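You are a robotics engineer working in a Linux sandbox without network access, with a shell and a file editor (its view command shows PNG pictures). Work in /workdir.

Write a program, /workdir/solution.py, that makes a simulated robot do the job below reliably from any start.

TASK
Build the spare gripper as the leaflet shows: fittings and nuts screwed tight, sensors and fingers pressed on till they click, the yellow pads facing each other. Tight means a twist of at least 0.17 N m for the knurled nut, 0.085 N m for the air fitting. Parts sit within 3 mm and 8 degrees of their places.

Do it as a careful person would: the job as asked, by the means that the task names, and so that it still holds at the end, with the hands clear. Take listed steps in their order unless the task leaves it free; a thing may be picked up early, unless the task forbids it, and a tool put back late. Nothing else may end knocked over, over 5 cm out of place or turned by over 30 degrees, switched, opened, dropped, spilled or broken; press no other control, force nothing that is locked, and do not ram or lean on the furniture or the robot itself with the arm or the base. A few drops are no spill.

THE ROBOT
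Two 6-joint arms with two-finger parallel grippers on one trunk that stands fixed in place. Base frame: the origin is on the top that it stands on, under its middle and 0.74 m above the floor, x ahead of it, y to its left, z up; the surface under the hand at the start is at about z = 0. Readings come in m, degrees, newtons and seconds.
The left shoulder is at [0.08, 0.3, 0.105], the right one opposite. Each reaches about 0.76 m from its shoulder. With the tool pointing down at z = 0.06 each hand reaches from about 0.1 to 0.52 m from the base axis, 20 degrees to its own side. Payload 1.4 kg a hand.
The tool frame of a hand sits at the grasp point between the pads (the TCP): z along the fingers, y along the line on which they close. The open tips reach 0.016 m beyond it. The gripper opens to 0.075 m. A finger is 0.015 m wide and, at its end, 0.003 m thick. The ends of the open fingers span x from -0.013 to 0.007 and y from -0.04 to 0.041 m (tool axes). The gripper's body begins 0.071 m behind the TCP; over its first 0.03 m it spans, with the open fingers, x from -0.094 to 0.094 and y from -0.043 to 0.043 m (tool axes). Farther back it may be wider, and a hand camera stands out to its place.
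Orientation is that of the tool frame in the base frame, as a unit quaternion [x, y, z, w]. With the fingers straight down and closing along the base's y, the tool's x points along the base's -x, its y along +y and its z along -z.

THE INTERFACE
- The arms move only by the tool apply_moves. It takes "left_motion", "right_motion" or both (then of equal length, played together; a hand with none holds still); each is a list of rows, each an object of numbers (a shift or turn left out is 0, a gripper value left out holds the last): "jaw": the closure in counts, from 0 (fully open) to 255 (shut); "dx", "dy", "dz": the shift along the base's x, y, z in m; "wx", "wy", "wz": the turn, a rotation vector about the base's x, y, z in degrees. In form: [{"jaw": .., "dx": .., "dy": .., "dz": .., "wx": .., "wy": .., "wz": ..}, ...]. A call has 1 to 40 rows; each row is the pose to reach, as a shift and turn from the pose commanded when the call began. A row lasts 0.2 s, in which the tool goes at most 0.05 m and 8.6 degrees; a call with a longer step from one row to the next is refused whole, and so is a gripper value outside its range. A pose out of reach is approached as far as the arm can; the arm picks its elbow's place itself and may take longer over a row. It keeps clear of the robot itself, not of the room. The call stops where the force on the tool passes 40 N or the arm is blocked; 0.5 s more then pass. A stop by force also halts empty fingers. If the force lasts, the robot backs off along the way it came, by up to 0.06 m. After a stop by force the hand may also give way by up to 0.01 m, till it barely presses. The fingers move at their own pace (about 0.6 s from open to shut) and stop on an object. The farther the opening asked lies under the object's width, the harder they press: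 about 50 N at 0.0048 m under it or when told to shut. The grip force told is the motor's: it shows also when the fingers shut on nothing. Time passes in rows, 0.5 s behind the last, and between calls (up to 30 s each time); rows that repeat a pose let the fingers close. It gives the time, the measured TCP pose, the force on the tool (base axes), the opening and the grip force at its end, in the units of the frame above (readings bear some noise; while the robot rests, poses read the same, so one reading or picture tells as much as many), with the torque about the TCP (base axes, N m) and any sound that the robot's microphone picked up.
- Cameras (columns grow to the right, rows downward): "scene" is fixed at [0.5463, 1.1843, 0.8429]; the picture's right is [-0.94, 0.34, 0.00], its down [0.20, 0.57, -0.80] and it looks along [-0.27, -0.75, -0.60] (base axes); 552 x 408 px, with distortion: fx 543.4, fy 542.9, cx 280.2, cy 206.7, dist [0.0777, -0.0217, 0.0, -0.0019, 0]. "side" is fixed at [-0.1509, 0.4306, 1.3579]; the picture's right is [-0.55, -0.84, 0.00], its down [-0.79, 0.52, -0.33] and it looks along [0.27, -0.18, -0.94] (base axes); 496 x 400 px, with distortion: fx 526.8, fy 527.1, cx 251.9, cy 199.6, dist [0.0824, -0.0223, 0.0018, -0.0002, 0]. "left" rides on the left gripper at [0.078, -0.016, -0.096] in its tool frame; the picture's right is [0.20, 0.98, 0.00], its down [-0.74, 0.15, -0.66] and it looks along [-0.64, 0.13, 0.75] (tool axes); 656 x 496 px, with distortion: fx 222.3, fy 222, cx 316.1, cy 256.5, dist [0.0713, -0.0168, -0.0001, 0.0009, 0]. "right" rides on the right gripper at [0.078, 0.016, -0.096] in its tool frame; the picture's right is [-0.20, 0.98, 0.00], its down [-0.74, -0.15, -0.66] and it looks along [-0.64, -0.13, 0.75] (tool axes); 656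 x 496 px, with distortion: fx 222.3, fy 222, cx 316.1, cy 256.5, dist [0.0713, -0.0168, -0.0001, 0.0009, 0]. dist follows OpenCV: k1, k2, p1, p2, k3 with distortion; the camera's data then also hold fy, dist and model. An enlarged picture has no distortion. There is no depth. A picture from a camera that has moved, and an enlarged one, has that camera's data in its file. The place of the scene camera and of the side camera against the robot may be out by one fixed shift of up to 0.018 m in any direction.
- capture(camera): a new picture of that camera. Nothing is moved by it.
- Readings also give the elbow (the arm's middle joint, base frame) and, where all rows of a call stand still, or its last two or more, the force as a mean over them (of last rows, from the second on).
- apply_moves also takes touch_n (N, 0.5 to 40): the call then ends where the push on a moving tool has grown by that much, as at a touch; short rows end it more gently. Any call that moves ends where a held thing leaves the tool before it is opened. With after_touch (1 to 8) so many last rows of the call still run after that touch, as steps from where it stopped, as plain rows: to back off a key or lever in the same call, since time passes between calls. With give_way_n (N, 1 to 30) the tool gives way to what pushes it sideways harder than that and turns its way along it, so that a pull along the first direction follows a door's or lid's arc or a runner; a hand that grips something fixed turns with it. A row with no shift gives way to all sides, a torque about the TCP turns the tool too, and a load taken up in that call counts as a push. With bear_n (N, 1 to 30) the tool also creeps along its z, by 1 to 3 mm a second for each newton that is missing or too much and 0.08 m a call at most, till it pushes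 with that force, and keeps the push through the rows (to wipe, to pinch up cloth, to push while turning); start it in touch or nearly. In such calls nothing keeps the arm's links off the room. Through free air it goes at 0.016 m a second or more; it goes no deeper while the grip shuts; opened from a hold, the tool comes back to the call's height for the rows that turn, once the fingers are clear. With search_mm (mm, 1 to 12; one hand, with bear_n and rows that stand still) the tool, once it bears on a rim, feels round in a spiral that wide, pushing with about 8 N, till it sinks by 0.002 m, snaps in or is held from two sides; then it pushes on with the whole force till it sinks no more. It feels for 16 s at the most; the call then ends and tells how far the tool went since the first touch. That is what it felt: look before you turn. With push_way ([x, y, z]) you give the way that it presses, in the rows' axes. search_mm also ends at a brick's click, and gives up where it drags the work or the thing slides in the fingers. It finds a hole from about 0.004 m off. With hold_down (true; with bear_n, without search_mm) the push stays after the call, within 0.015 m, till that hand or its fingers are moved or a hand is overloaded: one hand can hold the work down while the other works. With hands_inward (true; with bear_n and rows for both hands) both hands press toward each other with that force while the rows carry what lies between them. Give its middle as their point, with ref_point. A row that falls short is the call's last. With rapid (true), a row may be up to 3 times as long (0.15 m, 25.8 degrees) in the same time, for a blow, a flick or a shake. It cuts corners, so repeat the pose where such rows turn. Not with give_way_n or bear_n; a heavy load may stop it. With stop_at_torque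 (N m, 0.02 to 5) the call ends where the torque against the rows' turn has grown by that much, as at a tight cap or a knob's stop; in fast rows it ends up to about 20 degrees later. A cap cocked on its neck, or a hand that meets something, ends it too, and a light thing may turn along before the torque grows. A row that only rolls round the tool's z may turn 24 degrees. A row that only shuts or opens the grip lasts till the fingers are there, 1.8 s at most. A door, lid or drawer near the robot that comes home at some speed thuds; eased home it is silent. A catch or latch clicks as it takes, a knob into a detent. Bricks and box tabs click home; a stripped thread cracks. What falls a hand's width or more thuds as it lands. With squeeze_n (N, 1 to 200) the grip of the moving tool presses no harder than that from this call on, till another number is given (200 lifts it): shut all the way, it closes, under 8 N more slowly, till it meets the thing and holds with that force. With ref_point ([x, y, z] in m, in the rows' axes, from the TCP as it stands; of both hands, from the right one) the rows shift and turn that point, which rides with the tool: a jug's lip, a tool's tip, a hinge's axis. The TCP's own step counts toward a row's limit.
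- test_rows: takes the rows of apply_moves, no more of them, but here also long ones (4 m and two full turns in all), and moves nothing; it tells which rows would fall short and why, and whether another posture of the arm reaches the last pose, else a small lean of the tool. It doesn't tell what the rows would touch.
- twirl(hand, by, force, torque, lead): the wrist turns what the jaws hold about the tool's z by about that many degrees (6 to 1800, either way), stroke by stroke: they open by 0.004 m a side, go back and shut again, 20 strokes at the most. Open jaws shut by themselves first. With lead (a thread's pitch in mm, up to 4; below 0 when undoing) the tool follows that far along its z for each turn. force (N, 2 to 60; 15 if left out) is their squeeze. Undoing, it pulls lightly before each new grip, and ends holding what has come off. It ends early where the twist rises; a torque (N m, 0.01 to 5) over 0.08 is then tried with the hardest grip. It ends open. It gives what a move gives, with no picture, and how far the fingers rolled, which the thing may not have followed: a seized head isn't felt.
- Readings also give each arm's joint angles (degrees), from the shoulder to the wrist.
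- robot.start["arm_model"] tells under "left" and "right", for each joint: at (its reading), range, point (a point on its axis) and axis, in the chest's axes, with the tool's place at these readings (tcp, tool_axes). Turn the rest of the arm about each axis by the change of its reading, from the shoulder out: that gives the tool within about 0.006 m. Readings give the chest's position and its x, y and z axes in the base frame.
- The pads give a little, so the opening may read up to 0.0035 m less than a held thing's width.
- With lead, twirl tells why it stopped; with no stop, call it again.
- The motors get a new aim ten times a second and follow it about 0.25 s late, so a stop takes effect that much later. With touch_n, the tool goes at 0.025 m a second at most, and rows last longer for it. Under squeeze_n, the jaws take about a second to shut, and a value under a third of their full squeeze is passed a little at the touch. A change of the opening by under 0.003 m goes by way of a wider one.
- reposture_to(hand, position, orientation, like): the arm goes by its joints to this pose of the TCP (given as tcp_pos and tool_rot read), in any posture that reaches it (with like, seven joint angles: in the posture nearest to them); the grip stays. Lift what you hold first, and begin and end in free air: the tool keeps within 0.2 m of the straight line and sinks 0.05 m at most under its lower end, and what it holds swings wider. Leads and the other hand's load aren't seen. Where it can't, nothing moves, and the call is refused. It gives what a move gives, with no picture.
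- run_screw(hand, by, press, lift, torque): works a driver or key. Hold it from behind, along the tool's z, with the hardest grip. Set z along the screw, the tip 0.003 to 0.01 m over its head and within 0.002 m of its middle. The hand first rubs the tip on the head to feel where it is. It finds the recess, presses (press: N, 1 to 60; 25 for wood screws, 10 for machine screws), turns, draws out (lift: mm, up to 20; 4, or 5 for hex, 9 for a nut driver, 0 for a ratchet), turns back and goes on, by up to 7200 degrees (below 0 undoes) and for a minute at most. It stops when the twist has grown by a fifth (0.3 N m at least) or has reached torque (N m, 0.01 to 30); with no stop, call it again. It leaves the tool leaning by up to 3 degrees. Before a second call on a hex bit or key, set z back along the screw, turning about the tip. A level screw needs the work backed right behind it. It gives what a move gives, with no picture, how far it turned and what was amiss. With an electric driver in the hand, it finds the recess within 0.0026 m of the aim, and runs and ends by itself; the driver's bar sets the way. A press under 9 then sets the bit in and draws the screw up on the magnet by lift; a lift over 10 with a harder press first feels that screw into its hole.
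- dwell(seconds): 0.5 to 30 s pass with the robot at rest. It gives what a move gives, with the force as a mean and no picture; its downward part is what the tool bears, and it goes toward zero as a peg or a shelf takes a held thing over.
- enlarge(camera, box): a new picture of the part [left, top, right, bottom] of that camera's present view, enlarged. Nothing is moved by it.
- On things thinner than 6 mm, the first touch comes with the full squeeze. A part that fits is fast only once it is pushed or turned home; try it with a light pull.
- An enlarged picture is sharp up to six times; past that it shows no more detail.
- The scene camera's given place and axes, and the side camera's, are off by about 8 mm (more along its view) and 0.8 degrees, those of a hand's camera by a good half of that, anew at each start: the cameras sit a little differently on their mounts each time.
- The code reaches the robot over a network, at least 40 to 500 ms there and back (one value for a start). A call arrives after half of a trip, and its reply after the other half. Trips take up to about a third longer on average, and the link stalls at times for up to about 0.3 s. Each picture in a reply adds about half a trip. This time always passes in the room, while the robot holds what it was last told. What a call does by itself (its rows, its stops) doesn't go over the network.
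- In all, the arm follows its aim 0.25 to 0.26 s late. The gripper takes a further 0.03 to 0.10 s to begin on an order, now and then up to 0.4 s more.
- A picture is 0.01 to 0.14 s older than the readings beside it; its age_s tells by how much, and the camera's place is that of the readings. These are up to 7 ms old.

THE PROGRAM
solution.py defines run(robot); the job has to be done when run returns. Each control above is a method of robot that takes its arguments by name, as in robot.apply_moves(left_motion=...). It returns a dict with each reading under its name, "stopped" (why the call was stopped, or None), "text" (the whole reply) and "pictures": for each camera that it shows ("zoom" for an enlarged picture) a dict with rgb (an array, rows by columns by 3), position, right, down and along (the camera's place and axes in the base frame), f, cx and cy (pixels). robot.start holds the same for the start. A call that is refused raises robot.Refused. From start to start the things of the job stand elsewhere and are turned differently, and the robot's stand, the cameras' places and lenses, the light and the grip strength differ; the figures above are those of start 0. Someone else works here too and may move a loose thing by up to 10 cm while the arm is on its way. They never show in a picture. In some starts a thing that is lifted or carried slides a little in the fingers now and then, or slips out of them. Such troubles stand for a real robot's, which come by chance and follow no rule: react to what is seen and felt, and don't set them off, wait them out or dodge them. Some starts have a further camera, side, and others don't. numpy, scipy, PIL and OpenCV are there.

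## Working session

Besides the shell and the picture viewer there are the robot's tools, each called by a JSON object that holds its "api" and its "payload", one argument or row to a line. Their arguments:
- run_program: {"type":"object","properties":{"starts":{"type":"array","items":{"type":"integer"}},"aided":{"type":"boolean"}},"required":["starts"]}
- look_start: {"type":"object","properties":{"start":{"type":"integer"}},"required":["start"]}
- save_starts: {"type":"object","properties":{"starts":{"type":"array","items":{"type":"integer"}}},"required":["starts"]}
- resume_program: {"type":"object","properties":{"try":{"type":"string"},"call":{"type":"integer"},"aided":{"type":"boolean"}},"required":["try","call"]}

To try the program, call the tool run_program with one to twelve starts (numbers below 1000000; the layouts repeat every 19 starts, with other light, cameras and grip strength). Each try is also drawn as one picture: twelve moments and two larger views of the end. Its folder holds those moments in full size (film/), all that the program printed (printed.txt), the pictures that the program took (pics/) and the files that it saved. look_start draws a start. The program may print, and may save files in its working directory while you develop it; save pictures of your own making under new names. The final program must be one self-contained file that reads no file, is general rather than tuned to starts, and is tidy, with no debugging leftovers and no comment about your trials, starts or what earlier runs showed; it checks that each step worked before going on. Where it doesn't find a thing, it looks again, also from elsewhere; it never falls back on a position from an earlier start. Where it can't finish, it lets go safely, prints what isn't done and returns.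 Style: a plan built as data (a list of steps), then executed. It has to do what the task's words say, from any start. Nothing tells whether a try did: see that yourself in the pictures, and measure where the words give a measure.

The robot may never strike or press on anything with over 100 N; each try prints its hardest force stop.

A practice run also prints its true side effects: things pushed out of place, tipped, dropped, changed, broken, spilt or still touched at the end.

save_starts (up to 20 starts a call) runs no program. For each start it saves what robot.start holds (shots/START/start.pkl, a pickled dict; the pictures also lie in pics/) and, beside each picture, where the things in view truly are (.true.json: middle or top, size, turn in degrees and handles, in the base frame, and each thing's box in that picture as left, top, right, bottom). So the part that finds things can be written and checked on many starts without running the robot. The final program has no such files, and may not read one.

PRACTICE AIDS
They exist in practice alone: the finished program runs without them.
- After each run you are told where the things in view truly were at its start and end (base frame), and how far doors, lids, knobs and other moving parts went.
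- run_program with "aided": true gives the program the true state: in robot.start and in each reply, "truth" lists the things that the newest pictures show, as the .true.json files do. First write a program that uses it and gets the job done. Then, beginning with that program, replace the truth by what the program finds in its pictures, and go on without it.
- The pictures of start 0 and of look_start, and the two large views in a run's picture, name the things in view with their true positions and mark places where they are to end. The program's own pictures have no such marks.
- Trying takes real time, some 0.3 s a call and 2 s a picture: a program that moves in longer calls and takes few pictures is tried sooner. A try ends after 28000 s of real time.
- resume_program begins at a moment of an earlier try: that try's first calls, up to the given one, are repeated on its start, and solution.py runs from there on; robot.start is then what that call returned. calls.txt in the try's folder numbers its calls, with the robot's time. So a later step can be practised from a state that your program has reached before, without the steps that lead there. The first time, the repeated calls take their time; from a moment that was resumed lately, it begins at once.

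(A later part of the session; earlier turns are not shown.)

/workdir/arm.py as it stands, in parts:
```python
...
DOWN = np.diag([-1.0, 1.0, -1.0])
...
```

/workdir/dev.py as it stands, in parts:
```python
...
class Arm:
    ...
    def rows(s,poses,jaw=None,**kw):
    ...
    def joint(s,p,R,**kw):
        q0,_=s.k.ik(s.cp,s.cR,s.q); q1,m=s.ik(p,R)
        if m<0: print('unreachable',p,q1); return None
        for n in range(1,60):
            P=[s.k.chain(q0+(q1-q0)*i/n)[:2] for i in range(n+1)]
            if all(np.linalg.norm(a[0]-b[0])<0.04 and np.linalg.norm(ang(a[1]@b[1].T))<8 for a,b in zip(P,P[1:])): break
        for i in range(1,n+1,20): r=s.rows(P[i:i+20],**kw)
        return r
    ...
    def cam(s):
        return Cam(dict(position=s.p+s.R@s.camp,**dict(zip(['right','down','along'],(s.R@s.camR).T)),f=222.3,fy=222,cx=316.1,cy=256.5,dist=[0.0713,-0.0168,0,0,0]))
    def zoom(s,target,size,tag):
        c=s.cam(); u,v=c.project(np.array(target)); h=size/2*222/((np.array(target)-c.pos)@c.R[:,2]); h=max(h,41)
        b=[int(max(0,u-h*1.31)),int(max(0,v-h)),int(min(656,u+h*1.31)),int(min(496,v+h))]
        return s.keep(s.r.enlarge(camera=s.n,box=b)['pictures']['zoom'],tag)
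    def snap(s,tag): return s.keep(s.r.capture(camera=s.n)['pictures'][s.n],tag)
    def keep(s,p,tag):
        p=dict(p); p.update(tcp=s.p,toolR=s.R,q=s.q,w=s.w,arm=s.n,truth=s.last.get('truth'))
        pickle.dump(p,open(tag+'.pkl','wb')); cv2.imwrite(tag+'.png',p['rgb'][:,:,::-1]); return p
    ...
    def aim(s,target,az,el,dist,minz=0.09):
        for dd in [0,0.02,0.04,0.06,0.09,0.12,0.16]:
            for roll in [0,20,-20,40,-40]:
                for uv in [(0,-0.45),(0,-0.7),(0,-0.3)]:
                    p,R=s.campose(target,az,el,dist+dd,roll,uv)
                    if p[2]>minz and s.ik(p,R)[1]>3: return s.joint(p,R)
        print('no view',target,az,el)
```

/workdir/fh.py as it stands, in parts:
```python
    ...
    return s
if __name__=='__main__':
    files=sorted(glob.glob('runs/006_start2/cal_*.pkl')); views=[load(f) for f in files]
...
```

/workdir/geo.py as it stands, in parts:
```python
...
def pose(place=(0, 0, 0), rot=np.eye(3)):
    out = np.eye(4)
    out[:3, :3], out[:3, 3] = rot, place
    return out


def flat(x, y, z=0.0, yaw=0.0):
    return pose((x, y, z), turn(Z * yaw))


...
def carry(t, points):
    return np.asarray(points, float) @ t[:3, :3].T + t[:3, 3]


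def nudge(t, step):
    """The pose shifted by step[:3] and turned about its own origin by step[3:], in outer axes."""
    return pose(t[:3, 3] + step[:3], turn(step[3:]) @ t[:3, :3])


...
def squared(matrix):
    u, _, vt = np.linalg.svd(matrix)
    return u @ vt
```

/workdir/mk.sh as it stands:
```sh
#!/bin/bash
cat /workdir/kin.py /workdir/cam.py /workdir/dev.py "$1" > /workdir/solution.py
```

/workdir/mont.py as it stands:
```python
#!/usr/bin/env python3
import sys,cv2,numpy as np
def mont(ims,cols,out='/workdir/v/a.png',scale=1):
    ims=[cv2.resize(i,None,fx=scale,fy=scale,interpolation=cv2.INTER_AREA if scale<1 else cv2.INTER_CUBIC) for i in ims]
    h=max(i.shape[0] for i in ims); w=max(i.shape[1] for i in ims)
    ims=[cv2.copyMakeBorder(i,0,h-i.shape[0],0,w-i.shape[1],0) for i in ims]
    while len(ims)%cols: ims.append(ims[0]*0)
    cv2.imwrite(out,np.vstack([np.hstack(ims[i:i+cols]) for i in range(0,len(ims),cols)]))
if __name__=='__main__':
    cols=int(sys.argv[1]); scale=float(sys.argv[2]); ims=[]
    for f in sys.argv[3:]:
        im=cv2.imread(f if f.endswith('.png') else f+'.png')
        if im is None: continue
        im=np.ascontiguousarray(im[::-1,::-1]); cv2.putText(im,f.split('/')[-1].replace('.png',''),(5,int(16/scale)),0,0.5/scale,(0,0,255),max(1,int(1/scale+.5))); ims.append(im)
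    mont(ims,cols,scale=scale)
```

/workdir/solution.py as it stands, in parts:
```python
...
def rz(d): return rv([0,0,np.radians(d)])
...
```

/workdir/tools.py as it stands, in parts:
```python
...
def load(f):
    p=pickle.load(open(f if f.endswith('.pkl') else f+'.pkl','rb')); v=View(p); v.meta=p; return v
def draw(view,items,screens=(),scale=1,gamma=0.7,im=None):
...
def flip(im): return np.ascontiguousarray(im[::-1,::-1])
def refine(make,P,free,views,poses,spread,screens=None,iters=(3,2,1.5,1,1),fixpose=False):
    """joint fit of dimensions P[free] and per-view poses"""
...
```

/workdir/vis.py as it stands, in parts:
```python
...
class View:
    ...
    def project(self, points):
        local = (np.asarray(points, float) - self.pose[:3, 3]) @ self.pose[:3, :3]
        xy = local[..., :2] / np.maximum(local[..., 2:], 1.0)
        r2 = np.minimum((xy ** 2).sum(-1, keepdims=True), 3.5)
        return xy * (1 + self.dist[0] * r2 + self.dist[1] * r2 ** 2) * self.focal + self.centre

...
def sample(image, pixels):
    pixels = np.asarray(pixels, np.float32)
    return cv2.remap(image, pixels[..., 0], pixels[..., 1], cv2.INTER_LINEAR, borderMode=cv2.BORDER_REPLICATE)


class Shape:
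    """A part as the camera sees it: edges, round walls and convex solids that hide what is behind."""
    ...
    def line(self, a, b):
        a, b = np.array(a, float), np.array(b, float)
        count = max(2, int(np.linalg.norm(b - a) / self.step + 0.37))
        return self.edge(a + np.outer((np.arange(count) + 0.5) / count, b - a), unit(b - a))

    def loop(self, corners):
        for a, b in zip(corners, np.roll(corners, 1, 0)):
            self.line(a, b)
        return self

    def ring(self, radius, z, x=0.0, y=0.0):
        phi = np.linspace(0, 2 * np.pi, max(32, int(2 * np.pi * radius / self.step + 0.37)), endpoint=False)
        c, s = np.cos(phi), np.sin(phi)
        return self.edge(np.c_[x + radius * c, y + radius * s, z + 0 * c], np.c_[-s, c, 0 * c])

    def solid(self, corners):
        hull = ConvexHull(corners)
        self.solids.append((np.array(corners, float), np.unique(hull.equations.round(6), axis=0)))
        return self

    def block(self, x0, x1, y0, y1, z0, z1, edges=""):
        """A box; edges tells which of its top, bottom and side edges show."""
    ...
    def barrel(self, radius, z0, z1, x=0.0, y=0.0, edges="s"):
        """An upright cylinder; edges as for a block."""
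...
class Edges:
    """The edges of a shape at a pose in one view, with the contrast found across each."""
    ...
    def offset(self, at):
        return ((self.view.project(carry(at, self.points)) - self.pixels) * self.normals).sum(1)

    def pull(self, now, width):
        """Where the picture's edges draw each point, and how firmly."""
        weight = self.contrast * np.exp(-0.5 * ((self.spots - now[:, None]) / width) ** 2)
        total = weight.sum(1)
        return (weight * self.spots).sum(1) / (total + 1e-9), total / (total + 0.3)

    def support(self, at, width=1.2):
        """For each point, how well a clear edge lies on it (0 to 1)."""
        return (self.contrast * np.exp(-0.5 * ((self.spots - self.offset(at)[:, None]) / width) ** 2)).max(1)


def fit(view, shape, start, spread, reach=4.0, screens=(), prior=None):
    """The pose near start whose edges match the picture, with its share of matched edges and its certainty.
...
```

```bash
cd /workdir
cat > e1.py <<'E'
def run(robot):
    L=Arm(robot,'left'); Rr=Arm(robot,'right')
    L.line(L.cp+[0,0,0.03]); Rr.line(Rr.cp+[0,0,0.025])
    P=np.array([0.30,0.10,0.13])
    L.joint(P,rz(-40)@DOWN)
    for A in (L,Rr):
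      for j in [0,100,170,220,255]:
        A.rows([(A.cp,A.cR)]*2,jaw=j); print(j,A.w,A.gf)
        A.keep(robot.enlarge(camera=A.n,box=[150,130,490,390])['pictures']['zoom'],f'own_{A.n}{j}')
        if j in (0,255): A.snap(f'full_{A.n}{j}')
        if j>200: A.zoom(A.p,0.04,f'tip_{A.n}{j}')
      A.rows([(A.cp,A.cR)]*2,jaw=120 if A is L else 0)
    Rr.aim(P+[0,0,0.03],62,12,0.3)
    for y in [-118,-75,-28,20,62]:
        L.joint(P,rz(y)@DOWN); L.rows([(L.cp,L.cR)])
        pickle.dump((L.p,L.R,L.w),open(f'lp{y}.pkl','wb'))
        Rr.zoom(P+[0,0,0.015],0.07,f'g{y}'); Rr.zoom(P+[0,0,0.06],0.2,f'G{y}')
E
./mk.sh e1.py
```

```text
(no output)
```

{"api": "run_program", "payload": {
  "starts": [2]
}}

```text
start 2: the program ran to its end; ended at 39 s after 54 calls; force stops 0; side effects: none; picture: runs/007_start2/film.png
truly, at the start (base frame, m): gripper housing middle [0.276, 0.004, 0.03], turned 73.0 degrees; pinion middle [0.405, -0.069, 0.013], turned 113.0 degrees; gripper cover middle [0.405, 0.227, 0.016], turned -85.0 degrees; toothed jaw middle [0.197, 0.245, 0.018], turned 4.0 degrees; dowel pin middle [0.174, -0.221, 0.014], turned -32.0 degrees; toothed jaw middle [0.457, 0.39, 0.018], turned 141.0 degrees; dowel pin middle [0.363, -0.371, 0.014], turned 20.0 degrees; gripper finger middle [0.239, 0.156, 0.034], turned 162.0 degrees; knurled nut middle [0.307, -0.135, 0.009], turned 35.0 degrees; air fitting middle [0.304, -0.191, 0.018], turned 103.0 degrees; jaw sensor middle [0.263, -0.267, 0.024], turned -92.0 degrees; gripper finger middle [0.304, 0.294, 0.034], turned -160.0 degrees; knurled nut middle [0.587, -0.25, 0.009], turned -50.0 degrees; air fitting middle [0.195, -0.32, 0.018], turned 110.0 degrees; jaw sensor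 middle [0.311, -0.308, 0.024], turned -47.0 degrees; pin holder middle [0.4, -0.304, 0.013], turned -110.0 degrees
truly, at the end (base frame, m): gripper housing middle [0.276, 0.004, 0.03], turned 73.0 degrees; pinion middle [0.405, -0.069, 0.013], turned 113.0 degrees; gripper cover middle [0.405, 0.227, 0.016], turned -85.0 degrees; toothed jaw middle [0.197, 0.245, 0.018], turned 4.0 degrees; dowel pin middle [0.174, -0.221, 0.014], turned -32.0 degrees; toothed jaw middle [0.457, 0.39, 0.018], turned 141.0 degrees; dowel pin middle [0.363, -0.371, 0.014], turned 20.0 degrees; gripper finger middle [0.239, 0.156, 0.034], turned 162.0 degrees; knurled nut middle [0.307, -0.135, 0.009], turned 35.0 degrees; air fitting middle [0.304, -0.191, 0.018], turned 103.0 degrees; jaw sensor middle [0.263, -0.267, 0.024], turned -92.0 degrees; gripper finger middle [0.304, 0.294, 0.034], turned -160.0 degrees; knurled nut middle [0.587, -0.25, 0.009], turned -50.0 degrees; air fitting middle [0.195, -0.32, 0.018], turned 110.0 degrees; jaw sensor middle [0.311, -0.308, 0.024], turned -47.0 degrees; cover rest middle [0.405, 0.227, 0.006], turned -85.0 degrees
0 0.0748 0.0
100 0.0457 0.0
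170 0.0255 0.2
220 0.0099 0.0
255 0.0 39.7
0 0.0749 0.1
100 0.046 0.0
170 0.0248 0.1
220 0.01 0.0
255 0.0 39.1
```

```bash
cd /workdir/runs/007_start2; python3 -c "
import sys; sys.path.insert(0,'/workdir')
from tools import *
mont([flip(draw(load(f),[],gamma=0.45)) for f in 'g-118 g-75 g-28 g20 G-118 G-28 G20 G62 own_left0 own_left170 tip_left220 tip_left255'.split()],4,scale=0.7)"
```

```text
(no output)
```

View /workdir/v/a.png

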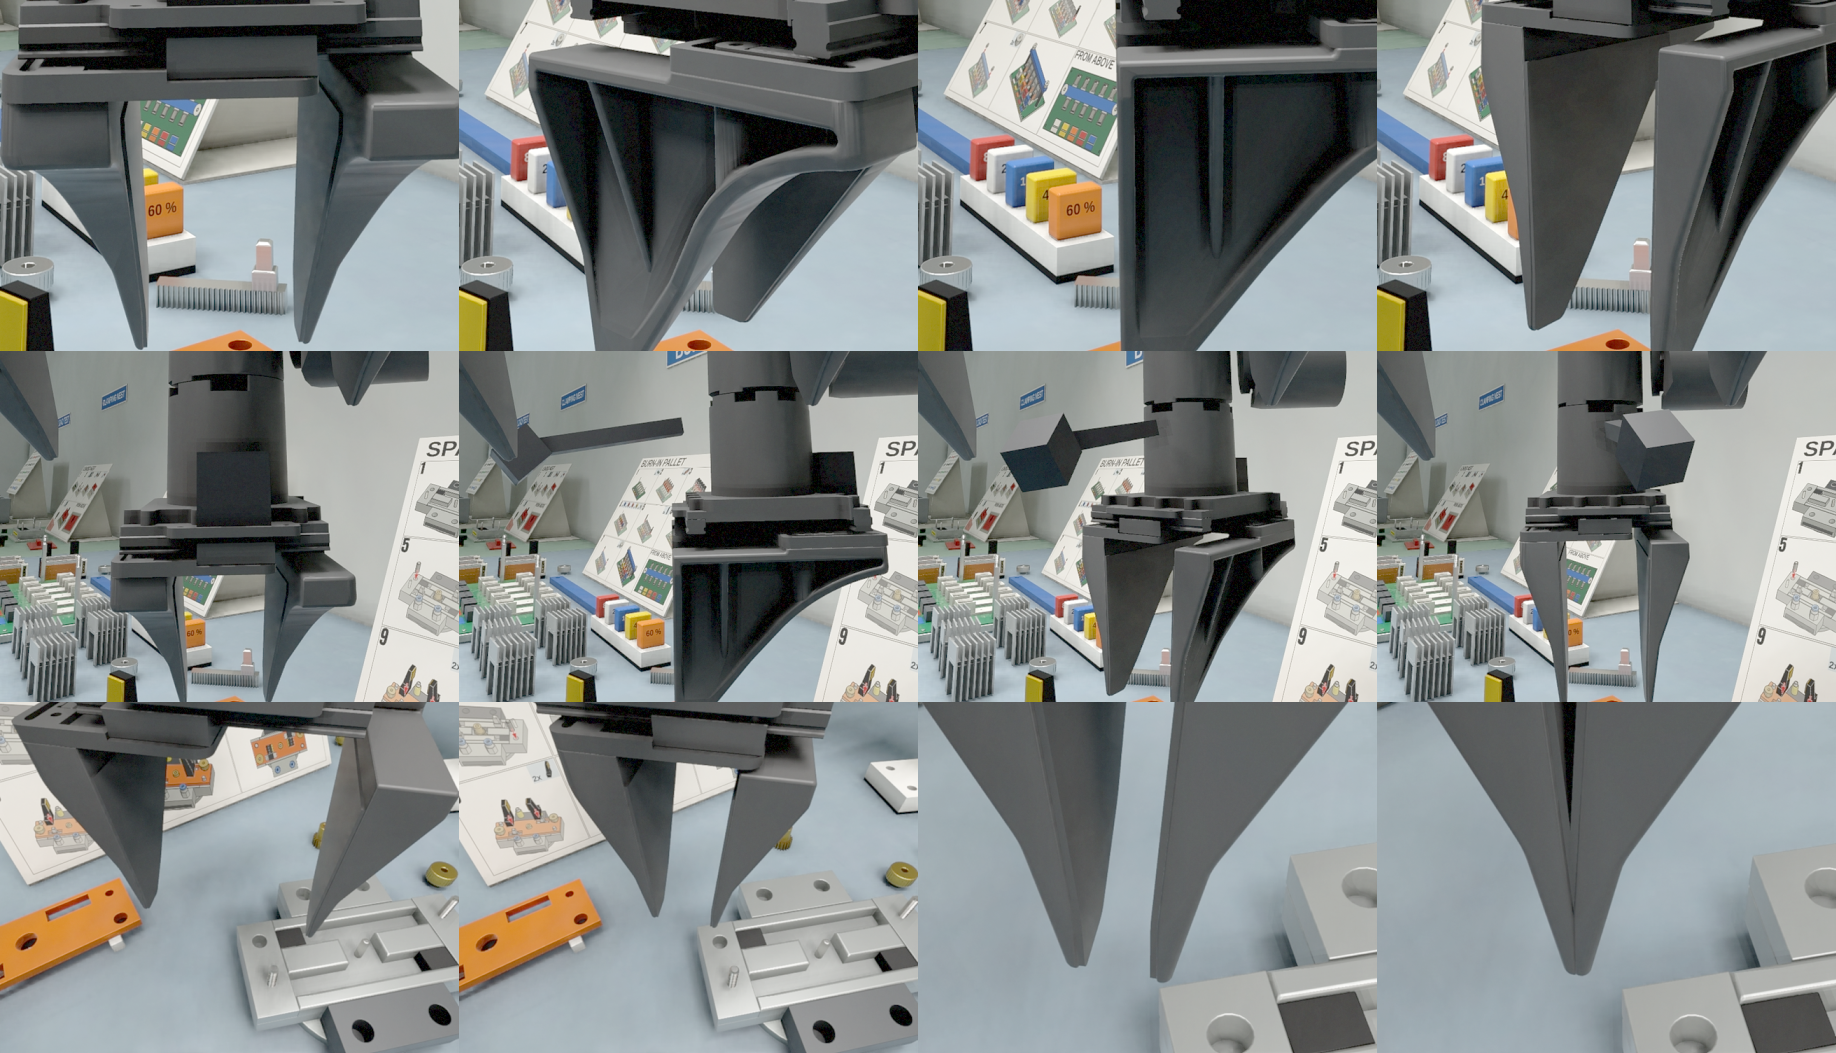

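```bash
cd /workdir; cat > ff.py <<'E'
from tools import *
ML=np.array([[0.2045, -0.7381, -0.643, 77.727], [0.9789, 0.1558, 0.1324, -16.225], [0.0024, -0.6565, 0.7543, -96.0387], [0.0, 0.0, 0.0, 1.0]]); ML[:3,:3]=squared(ML[:3,:3])
MR=np.array([[-0.2012, -0.7392, -0.6427, 78.5133], [0.9796, -0.1515, -0.1323, 15.3597], [0.0004, -0.6562, 0.7546, -96.5974], [0.0, 0.0, 0.0, 1.0]]); MR[:3,:3]=squared(MR[:3,:3])
M={'left':nudge(ML,np.array([5.1,-4.2,-10.08,.15,.21,0])),'right':nudge(MR,np.array([-3.97,-5.69,3.71,.47,.09,.18]))}
def rect(v,O,A,B,ra,rb,S=6,g=0.45):
    b,a=np.meshgrid(np.arange(*rb,1/S),np.arange(*ra,1/S),indexing='ij')
    im=sample(draw(v,[],gamma=g),v.project(np.array(O)+a[...,None]*A+b[...,None]*B)).copy()
    for i in range(int(np.ceil(ra[0]/5))*5,ra[1],5):
        for j in range(int(np.ceil(rb[0]/5))*5,rb[1],5): cv2.circle(im,((i-ra[0])*S,(j-rb[0])*S),1,(0,0,255),-1)
        if i%10==0: cv2.putText(im,str(i),((i-ra[0])*S-10,10),0,0.4,(0,255,255))
    for j in range(int(np.ceil(rb[0]/10))*10,rb[1],10): cv2.putText(im,str(j),(0,(j-rb[0])*S+4),0,0.4,(0,255,255))
    return im
if __name__=='__main__':
    ims=[]
    for a in M:
        v=load(f'runs/007_start2/own_{a}0'); v.pose=M[a]; ims.append(rect(v,[7,0,0],Y,Z,(-65,65),(-60,25),4))
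    for a in M:
        v=load(f'runs/007_start2/own_{a}220'); v.pose=M[a]; ims.append(rect(v,[7,0,0],Y,Z,(-65,65),(-60,25),4))
    for a,k in (('left',1),('right',-1)):
        v=load(f'runs/007_start2/own_{a}0'); v.pose=M[a]; ims.append(rect(v,[0,37.5*k,0],X,Z,(-80,30),(-60,25),4))
    mont(ims,2)
E
python3 ff.py
```

```text
(no output)
```

View /workdir/v/a.png

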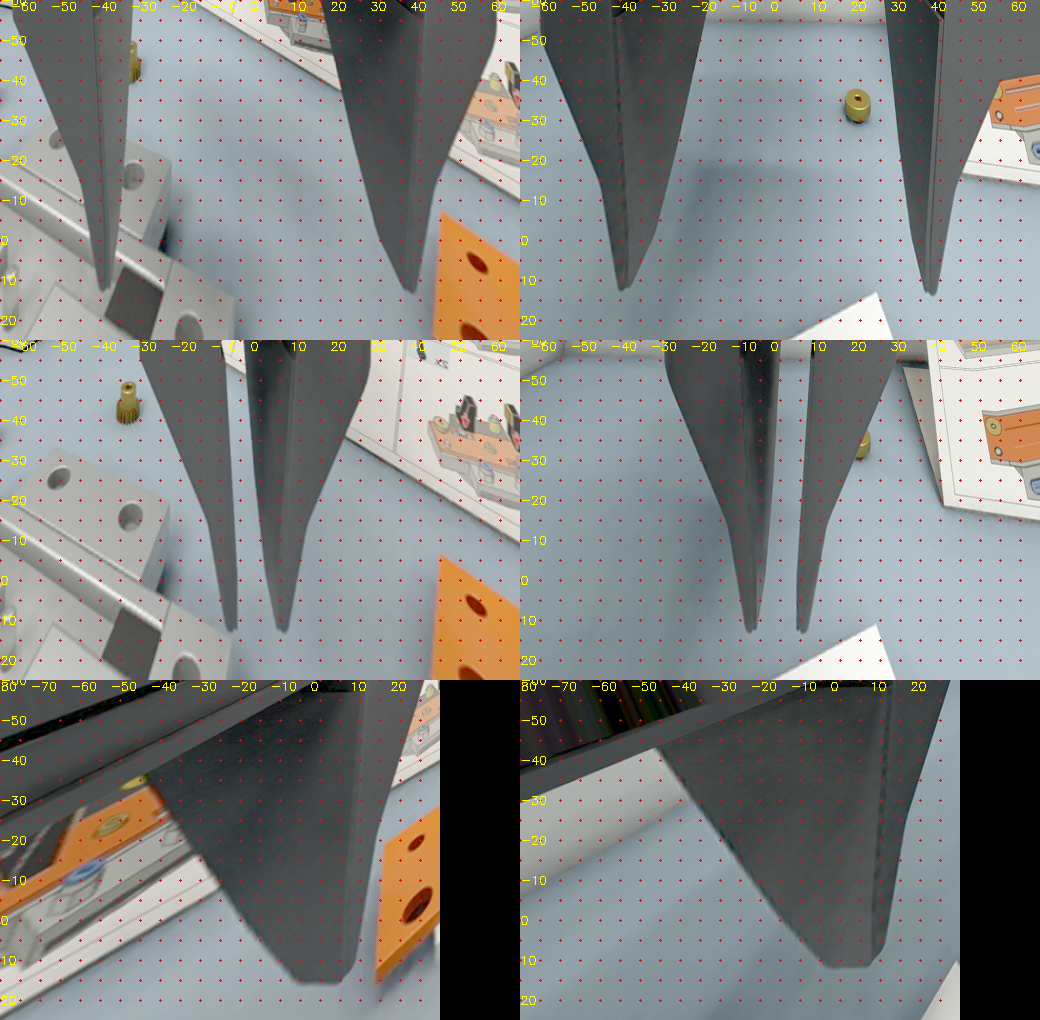

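```bash
cd /workdir; cat > ff2.py <<'E'
from ff import *
import tools
P=dict(xf=7,zc=11,xt0=4,xt1=-4,zt=15.5,t0=2.8,zk=-15,tk=8,t2=21,i0=0.1,i2=3.5,xb=-38,ib=2.5)
def mk(P,w):
    globals().update({'_'+k:v for k,v in P.items()})
    s=Shape(1.0)
    for k in (1,-1):
        f=lambda x,y,z:(x,k*(w/2+y),z)
        s.line(f(_xf,_t0,_zc),f(_xf,_tk,_zk)); s.line(f(_xf,_tk,_zk),f(_xf,_t2,-45))
        s.line(f(_xf,_i0,_zc),f(_xf,_i2,-45)); s.line(f(_xt1,_i0,_zt),f(_xb,_ib,-30)); s.line(f(_xt1,_i0,_zt),f(_xt0,_i0,_zt))
        s.line(f(_xt0,_i0,_zt),f(_xt0,_t0,_zt))
        s.solid([f(_xf,_i0,_zc),f(_xf,_t0,_zc),f(_xt0,_i0,_zt),f(_xt1,_i0,_zt),f(_xt1,_t0,_zt),f(_xf,_tk,_zk),f(_xf,_i2,-45),f(_xb,_ib,-30),f(_xb,_tk,-30)])
    return s
views=[];ws=[]
for a in M:
    for j in (0,100,170,220):
        v=load(f'runs/007_start2/own_{a}{j}'); v.pose=M[a]; views.append(v); ws.append(75*(1-j/255))
# one shape per opening: stack by refining each in turn is not joint, so do it by hand
from scipy.optimize import least_squares
keys=list(P); x=np.r_[[P[k] for k in keys],np.zeros(6)]; x0=x.copy()
for wd in (6,5,4,3,2,1.5,1):
    Pc=dict(zip(keys,x)); H=np.diag(np.r_[np.ones(len(keys))*0.3,np.ones(6)*100]); g=-H@(x-x0)
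    for i,(v,w) in enumerate(zip(views,ws)):
        o=len(keys)+3*(i//4); at=pose(x[o:o+3]); e=Edges(v,mk(Pc,w),at,3*wd+2); J=np.zeros((len(e.points),len(x)))
        for j,k in enumerate(keys):
            pts=mk({**Pc,k:Pc[k]+1e-4},w).points
            if len(pts)==len(e.keep): J[:,j]=((v.project(carry(at,pts[e.keep]))-e.pixels)*e.normals).sum(1)/1e-4
        for j in range(3): J[:,o+j]=e.offset(nudge(at,0.01*np.eye(6)[j]))/0.01
        goal,wt=e.pull(e.offset(at),wd); wt/=wd*wd+1; H+=J.T@(J*wt[:,None]); g+=J.T@(wt*goal)
    x+=np.linalg.solve(H,g)
print({k:round(float(v),2) for k,v in zip(keys,x)},x[-6:])
Pc=dict(zip(keys,x))
mont([flip(draw(views[i],[(mk(Pc,ws[i]),pose(x[len(keys)+3*(i//4):][:3]))],gamma=0.5)) for i in (0,7)],2)
E
python3 ff2.py
cat > fp.py <<'E'
from tools import *
def G(P): globals().update({'_'+k:v for k,v in P.items()}); return Shape(0.6)
def pinion(P):
    s=G(P); s.barrel(_r,_h1,26,edges='st'); s.ring(_b,26); s.barrel(_R,0,_h1,edges='s'); s.ring(_R,0); return s
def nut(P):
    s=G(P); s.barrel(_R,_h1,18,edges='stb'); s.ring(_b,18); s.barrel(_r,0,_h1,edges='sb'); return s
def sensor(P):
    s=G(P); s.barrel(_r,0,_h1,edges='sb'); s.barrel(_R,_h1,_h2,edges='sb'); s.ring(_R2,_h3); s.barrel(_r2,_h3,47,edges='st'); s.ring(_b,47); return s
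def dowel(P):
    s=G(P); s.barrel(_r,_c,_h,edges='sb'); s.ring(_b,28); s.ring(_r,_h); return s
def fitting(P):
    s=G(P); s.barrel(_r,_c,_h1,edges='sb'); s.barrel(_r2,_h2,_h3,edges='st'); s.barrel(_r3,_h3,36,edges='st'); s.ring(_b,36)
    hexa=[(_R*np.cos(a),_R*np.sin(a)) for a in np.arange(6)*np.pi/3]
    for z in (_h1,_h2): s.loop([(x,y,z) for x,y in hexa])
    for x,y in hexa: s.line((x,y,_h1),(x,y,_h2))
    s.solid([(x,y,z) for x,y in hexa for z in (_h1,_h2)]); return s
def rack(P):
    s=G(P); s.step=1.0; s.block(-38,38,_y0,_y1,0,_h,'tbs'); s.block(_px-_a,_px+_a,_py-_b,_py+_b,_h,_h2,'st'); s.block(_px-_c,_px+_c,_py-_d,_py+_d,_h2,_h3,'st'); s.block(_px-_e,_px+_e,_py-_e,_py+_e,_h3,36,'t'); return s
def finger(P):
    s=G(P); s.step=1.0; s.block(_x0,_x1,-18.5,18.5,0,_h,'tbs')
    bot=[(_x0,_ya,_h),(_x1,_ya,_h),(_x1,_yb,_h),(_x0,_yb,_h)]; top=[(_xt,_ya,68),(_x1,_ya,68),(_x1,_yb,68),(_xt,_yb,68)]
    s.loop(top); [s.line(a,b) for a,b in zip(bot,top)]; s.solid(bot+top); s.block(_x1,_x2,_pa,_pb,_p0,_p1,'tbs'); return s
D=dict(pinion=(pinion,dict(r=6.2,h1=12,b=3.1,R=10),['pini0','pini1'],(405,-69,0)),
 nut=(nut,dict(R=12,h1=6,b=3,r=7),['knur0','knur1'],(307,-135,0)),
 sensor=(sensor,dict(r=6,h1=16,R=8,h2=37,R2=7,h3=39,r2=4.5,b=3),['jaw 0','jaw 1'],(263,-267,0)),
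 dowel=(dowel,dict(r=5,c=1.2,h=26.5,b=3.6),['dowe0','dowe1'],(363,-371,0)),
 fitting=(fitting,dict(r=6.3,c=.5,h1=8,h2=24,r2=8.2,h3=31,r3=7.8,b=4,R=10.4),['air 0','air 1'],(304,-191,103)),
 rack=(rack,dict(y0=-7,y1=7,h=12,px=-27,py=0,a=6,b=5,h2=21,c=4,d=4,h3=34,e=2.5),['toot10','toot11','toot12','toot13'],(457,390,141)),
 finger=(finger,dict(x0=-10.5,x1=7.5,h=20,ya=-3,yb=18.5,xt=-2,x2=10.5,pa=-2,pb=17.5,p0=38,p1=66),['grip10','grip11','grip12','grip13','grip14'],(304,294,-160)))
import sys
ims=[]
for n in sys.argv[1:]:
    mk,P,fs,(x,y,yaw)=D[n]; views=[load('runs/005_start2/'+f) for f in fs]; sh=mk(P); poses=[]
    for v in views:
        R=v.pose[:3,:3]; c=[]
        for dy in ([0,180] if n in('rack','finger') else [0]):
          for a in range(-12,13,4):
            for b in range(-12,13,4):
                at=nudge(flat(x,y,0,yaw+dy),np.r_[R@[a,b,0],0,0,0]); e=Edges(v,sh,at,14,blur=2.0); c.append((e.support(at,6).mean(),at,dy))
        c.sort(key=lambda t:-t[0]); r=max((fit(v,sh,t[1],[8,8,8,1,1,2],reach=3)+(t[2],) for t in c[:6]),key=lambda r:r[1]); poses.append(r[0]); print(n,round(r[1],2),r[3],gap(r[0],flat(x,y,0,yaw)))
    P2,poses=refine(mk,P,list(P),views,poses,[6,6,6,1,1,2],iters=(5,4,4,3,2,1.5,1,1))
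    for v,at in zip(views,poses):
        im=draw(v,[(mk(P2),at)],gamma=0.5)
        if n not in('rack','finger'): u=int(v.project(at[:3,3])[0]); im=im[:,max(0,u-130):u+130]
        ims.append(flip(im))
mont(ims,5,scale=1 if n not in('rack','finger') else 0.6)
E
cp v/a.png v/b.png; python3 fp.py pinion nut sensor dowel fitting; cp v/a.png v/c.png; python3 fp.py rack finger
```

```text
{'xf': 6.52, 'zc': 11.11, 'xt0': 6.85, 'xt1': -6.06, 'zt': 12.75, 't0': 2.98, 'zk': -13.48, 'tk': 7.38, 't2': 20.5, 'i0': -0.32, 'i2': 2.72, 'xb': -43.2, 'ib': 1.5} [-0.16 -0.43  0.1   0.15 -0.73 -0.09]
pinion 0.55 0 [-8.37 -3.5  -3.72  1.19  0.04  0.01]
pinion 0.62 0 [-13.09  -5.91  14.89   1.26  -0.48  -0.02]
r=6.92±0.03 h1=12.00±1.41 b=3.33±0.04 R=10.37±0.04
nut 0.6 0 [ -0.51   3.49 -10.03  -0.81   1.52   0.03]
nut 0.67 0 [-7.33 -0.27 -1.71  0.98  3.41 -0.03]
R=12.57±0.08 h1=6.44±0.08 b=3.56±0.05 r=6.77±0.14
sensor 0.5 0 [-4.2   1.25 -7.59 -0.96 -0.47  0.02]
sensor 0.66 0 [-11.33   2.23   8.31  -0.02   1.75   0.01]
r=5.93±0.06 h1=17.62±0.10 R=7.95±0.07 h2=37.00±1.41 R2=6.48±0.07 h3=40.33±0.08 r2=4.60±0.05 b=3.61±0.05
dowel 0.65 0 [-8.97  6.16 -1.16 -0.88 -0.03  0.  ]
dowel 0.75 0 [-8.64  6.83  9.63 -0.29 -0.27 -0.  ]
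r=4.98±0.09 c=1.16±0.56 h=26.62±0.10 b=3.67±0.08
fitting 0.51 0 [-8.03  0.22 -5.9  -0.92  1.57  1.48]
fitting 0.57 0 [-8.93 -0.25  0.94 -0.69  2.34  2.52]
r=6.30±0.12 c=1.35±0.59 h1=7.93±0.48 h2=24.24±0.20 r2=8.27±0.14 h3=32.29±0.09 r3=7.97±0.14 b=3.96±0.07 R=10.49±0.18
rack 0.55 0 [ 9.39 -2.38 -1.75  0.21  1.86 -0.57]
rack 0.4 0 [11.49  5.76 -7.15  0.66  2.12  0.81]
rack 0.34 0 [-4.61 15.37 -7.66 -1.94  0.87 -2.31]
rack 0.44 0 [ 5.22  7.48 -5.08  1.28 -0.16 -0.48]
y0=-7.28±0.79 y1=7.12±0.79 h=11.42±0.04 px=-27.55±0.07 py=0.11±0.79 a=6.79±0.05 b=5.31±0.04 h2=21.55±0.07 c=4.52±0.04 d=4.47±0.03 h3=35.01±0.07 e=3.05±0.05
finger 0.6 0 [ 6.19 -9.52 -3.98  1.2   0.65 -0.82]
finger 0.52 0 [14.26 -2.74 -7.23  1.13  1.52  0.22]
finger 0.73 0 [ 7.6   7.45 -7.27  0.14  1.85 -0.19]
finger 0.5 0 [-3.59 12.73 -8.45 -0.44  2.39 -1.26]
finger 0.6 0 [  7.14  -0.46 -12.51  -0.43   1.18  -0.74]
x0=-10.15±0.68 x1=7.78±0.68 h=20.78±0.04 ya=-2.86±0.05 yb=18.60±0.05 xt=-2.71±0.68 x2=10.38±0.68 pa=-1.95±0.05 pb=17.63±0.06 p0=40.03±0.06 p1=67.02±0.06
```

View /workdir/v/c.png

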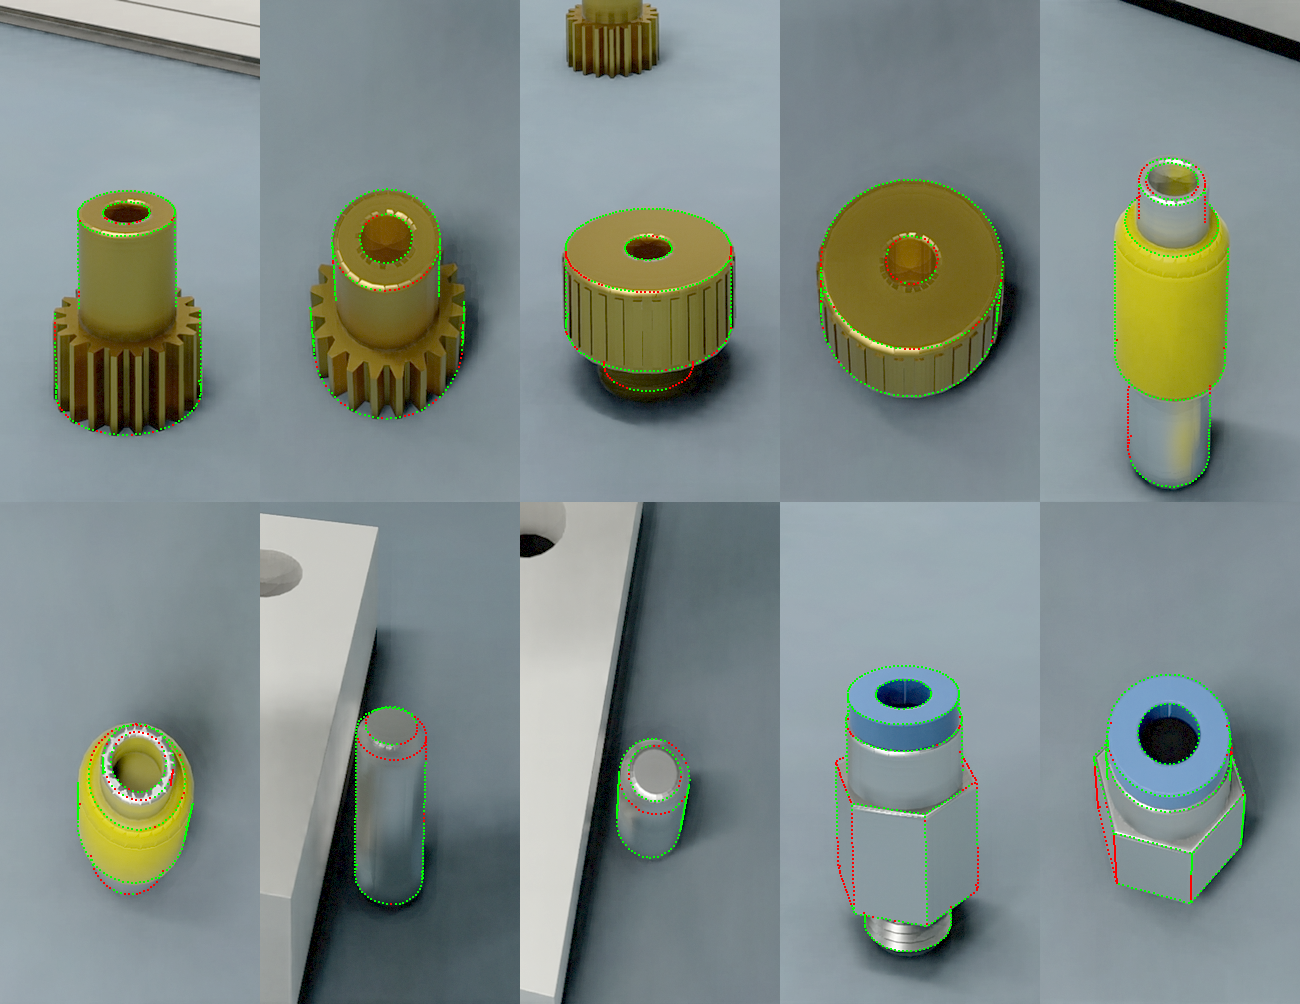

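View /workdir/v/a.png

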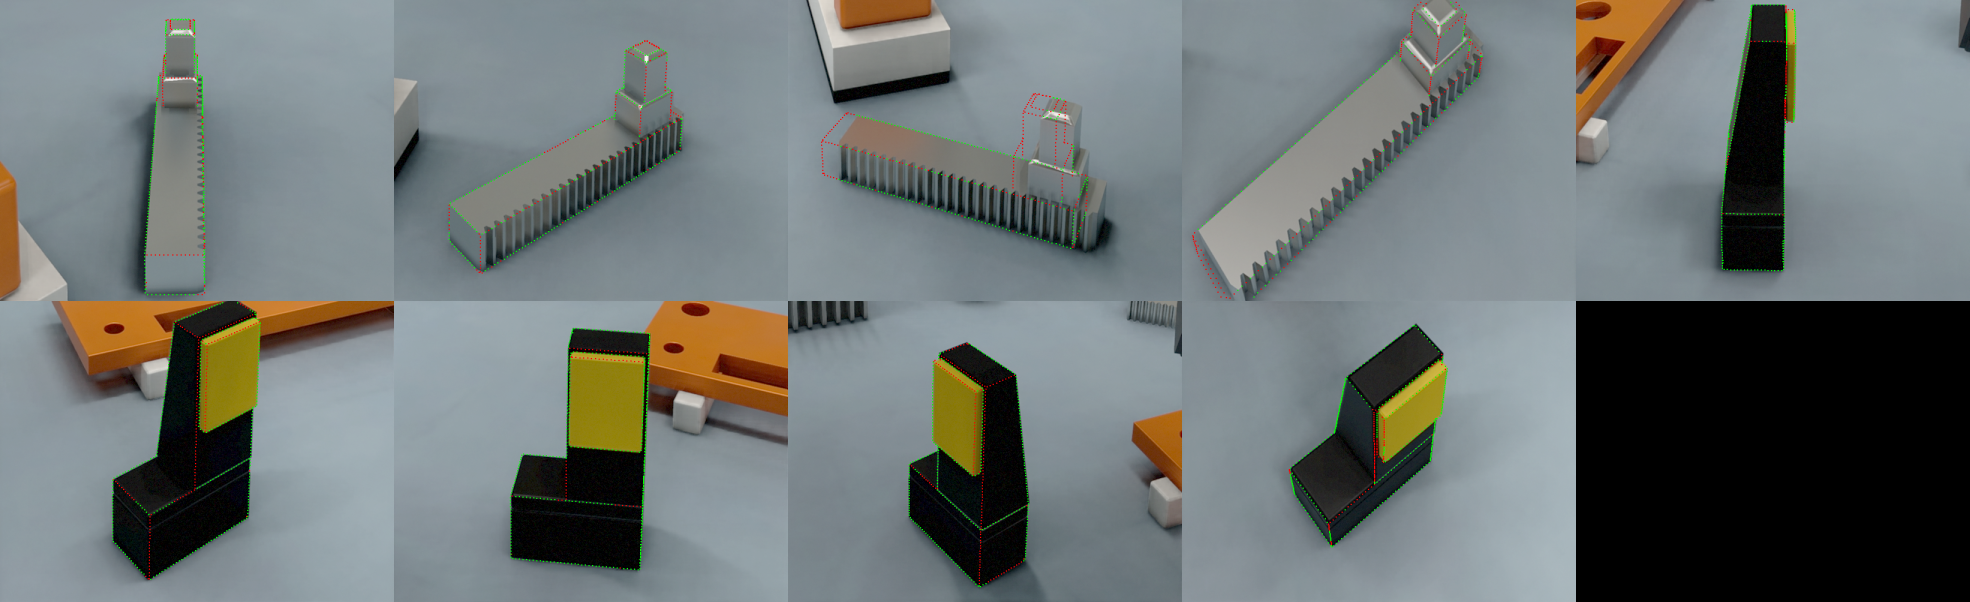

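```bash
cd /workdir
cat > fc.py <<'E'
from ff import *
v=load('runs/006_start2/above0')
im=flip(v.rgb[:,:,::-1])
src=np.float32([(202,135),(427,139),(440,244),(202,238)])/0.8
S=5; dst=np.float32([((x+90)*S,(40-y)*S) for x,y in [(-85,34),(85,34),(85,-34),(-85,-34)]])
out=cv2.warpPerspective(im,cv2.getPerspectiveTransform(src,dst),(180*S,80*S),flags=cv2.INTER_CUBIC); out=(255*(out/255.)**0.6).astype(np.uint8)
for x in range(-80,90,10):
    for y in range(-30,40,10): cv2.circle(out,((x+90)*S,(40-y)*S),1,(255,0,0),-1)
    cv2.putText(out,str(x),((x+90)*S-10,12),0,0.4,(0,255,255))
P=dict(W=28,dx=71.2,dy=18,dr=5.6,sx=71.2,sy=14.1,sr=3.7,r=7.8,x0=20,x1=53,y0=10.5,y1=24,h=8)
def mk(P):
    globals().update({'_'+k:v for k,v in P.items()}); s=Shape(1.5); s.block(-85,85,-_W,_W,8-_h,8,'tbs'); s.ring(_r,8)
    for k in (1,-1):
        s.ring(_dr,8,k*_dx,-k*_dy); s.ring(_sr,8,k*_sx,k*_sy); s.loop([(k*_x0,k*_y0,8),(k*_x1,k*_y0,8),(k*_x1,k*_y1,8),(k*_x0,k*_y1,8)])
    return s
v=load('runs/003_start2/c1'); sh=mk(P)
r=max((fit(v,sh,flat(405+a,227+b,12+c,-85),[15,15,15,3,3,3],reach=8) for a,b,c in [(0,0,0),(8,0,-8),(8,8,-8),(8,-8,-8)]),key=lambda r:r[1]); print(r[1])
P2,(at,)=refine(mk,P,list(P),[v],[r[0]],[15,15,15,3,3,3],iters=(6,6,5,4,3,2,1.5,1))
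mont([out,flip(draw(v,[(mk(P2),at)]))[120:440]],2)
E
python3 fc.py
```

```text
0.832902087312763
W=27.80±0.17 dx=71.28±0.12 dy=17.94±0.17 dr=5.68±0.08 sx=71.32±0.12 sy=14.16±0.15 sr=3.62±0.08 r=7.82±0.11 x0=18.12±0.14 x1=54.19±0.14 y0=10.74±0.13 y1=24.02±0.18 h=8.07±0.11
```

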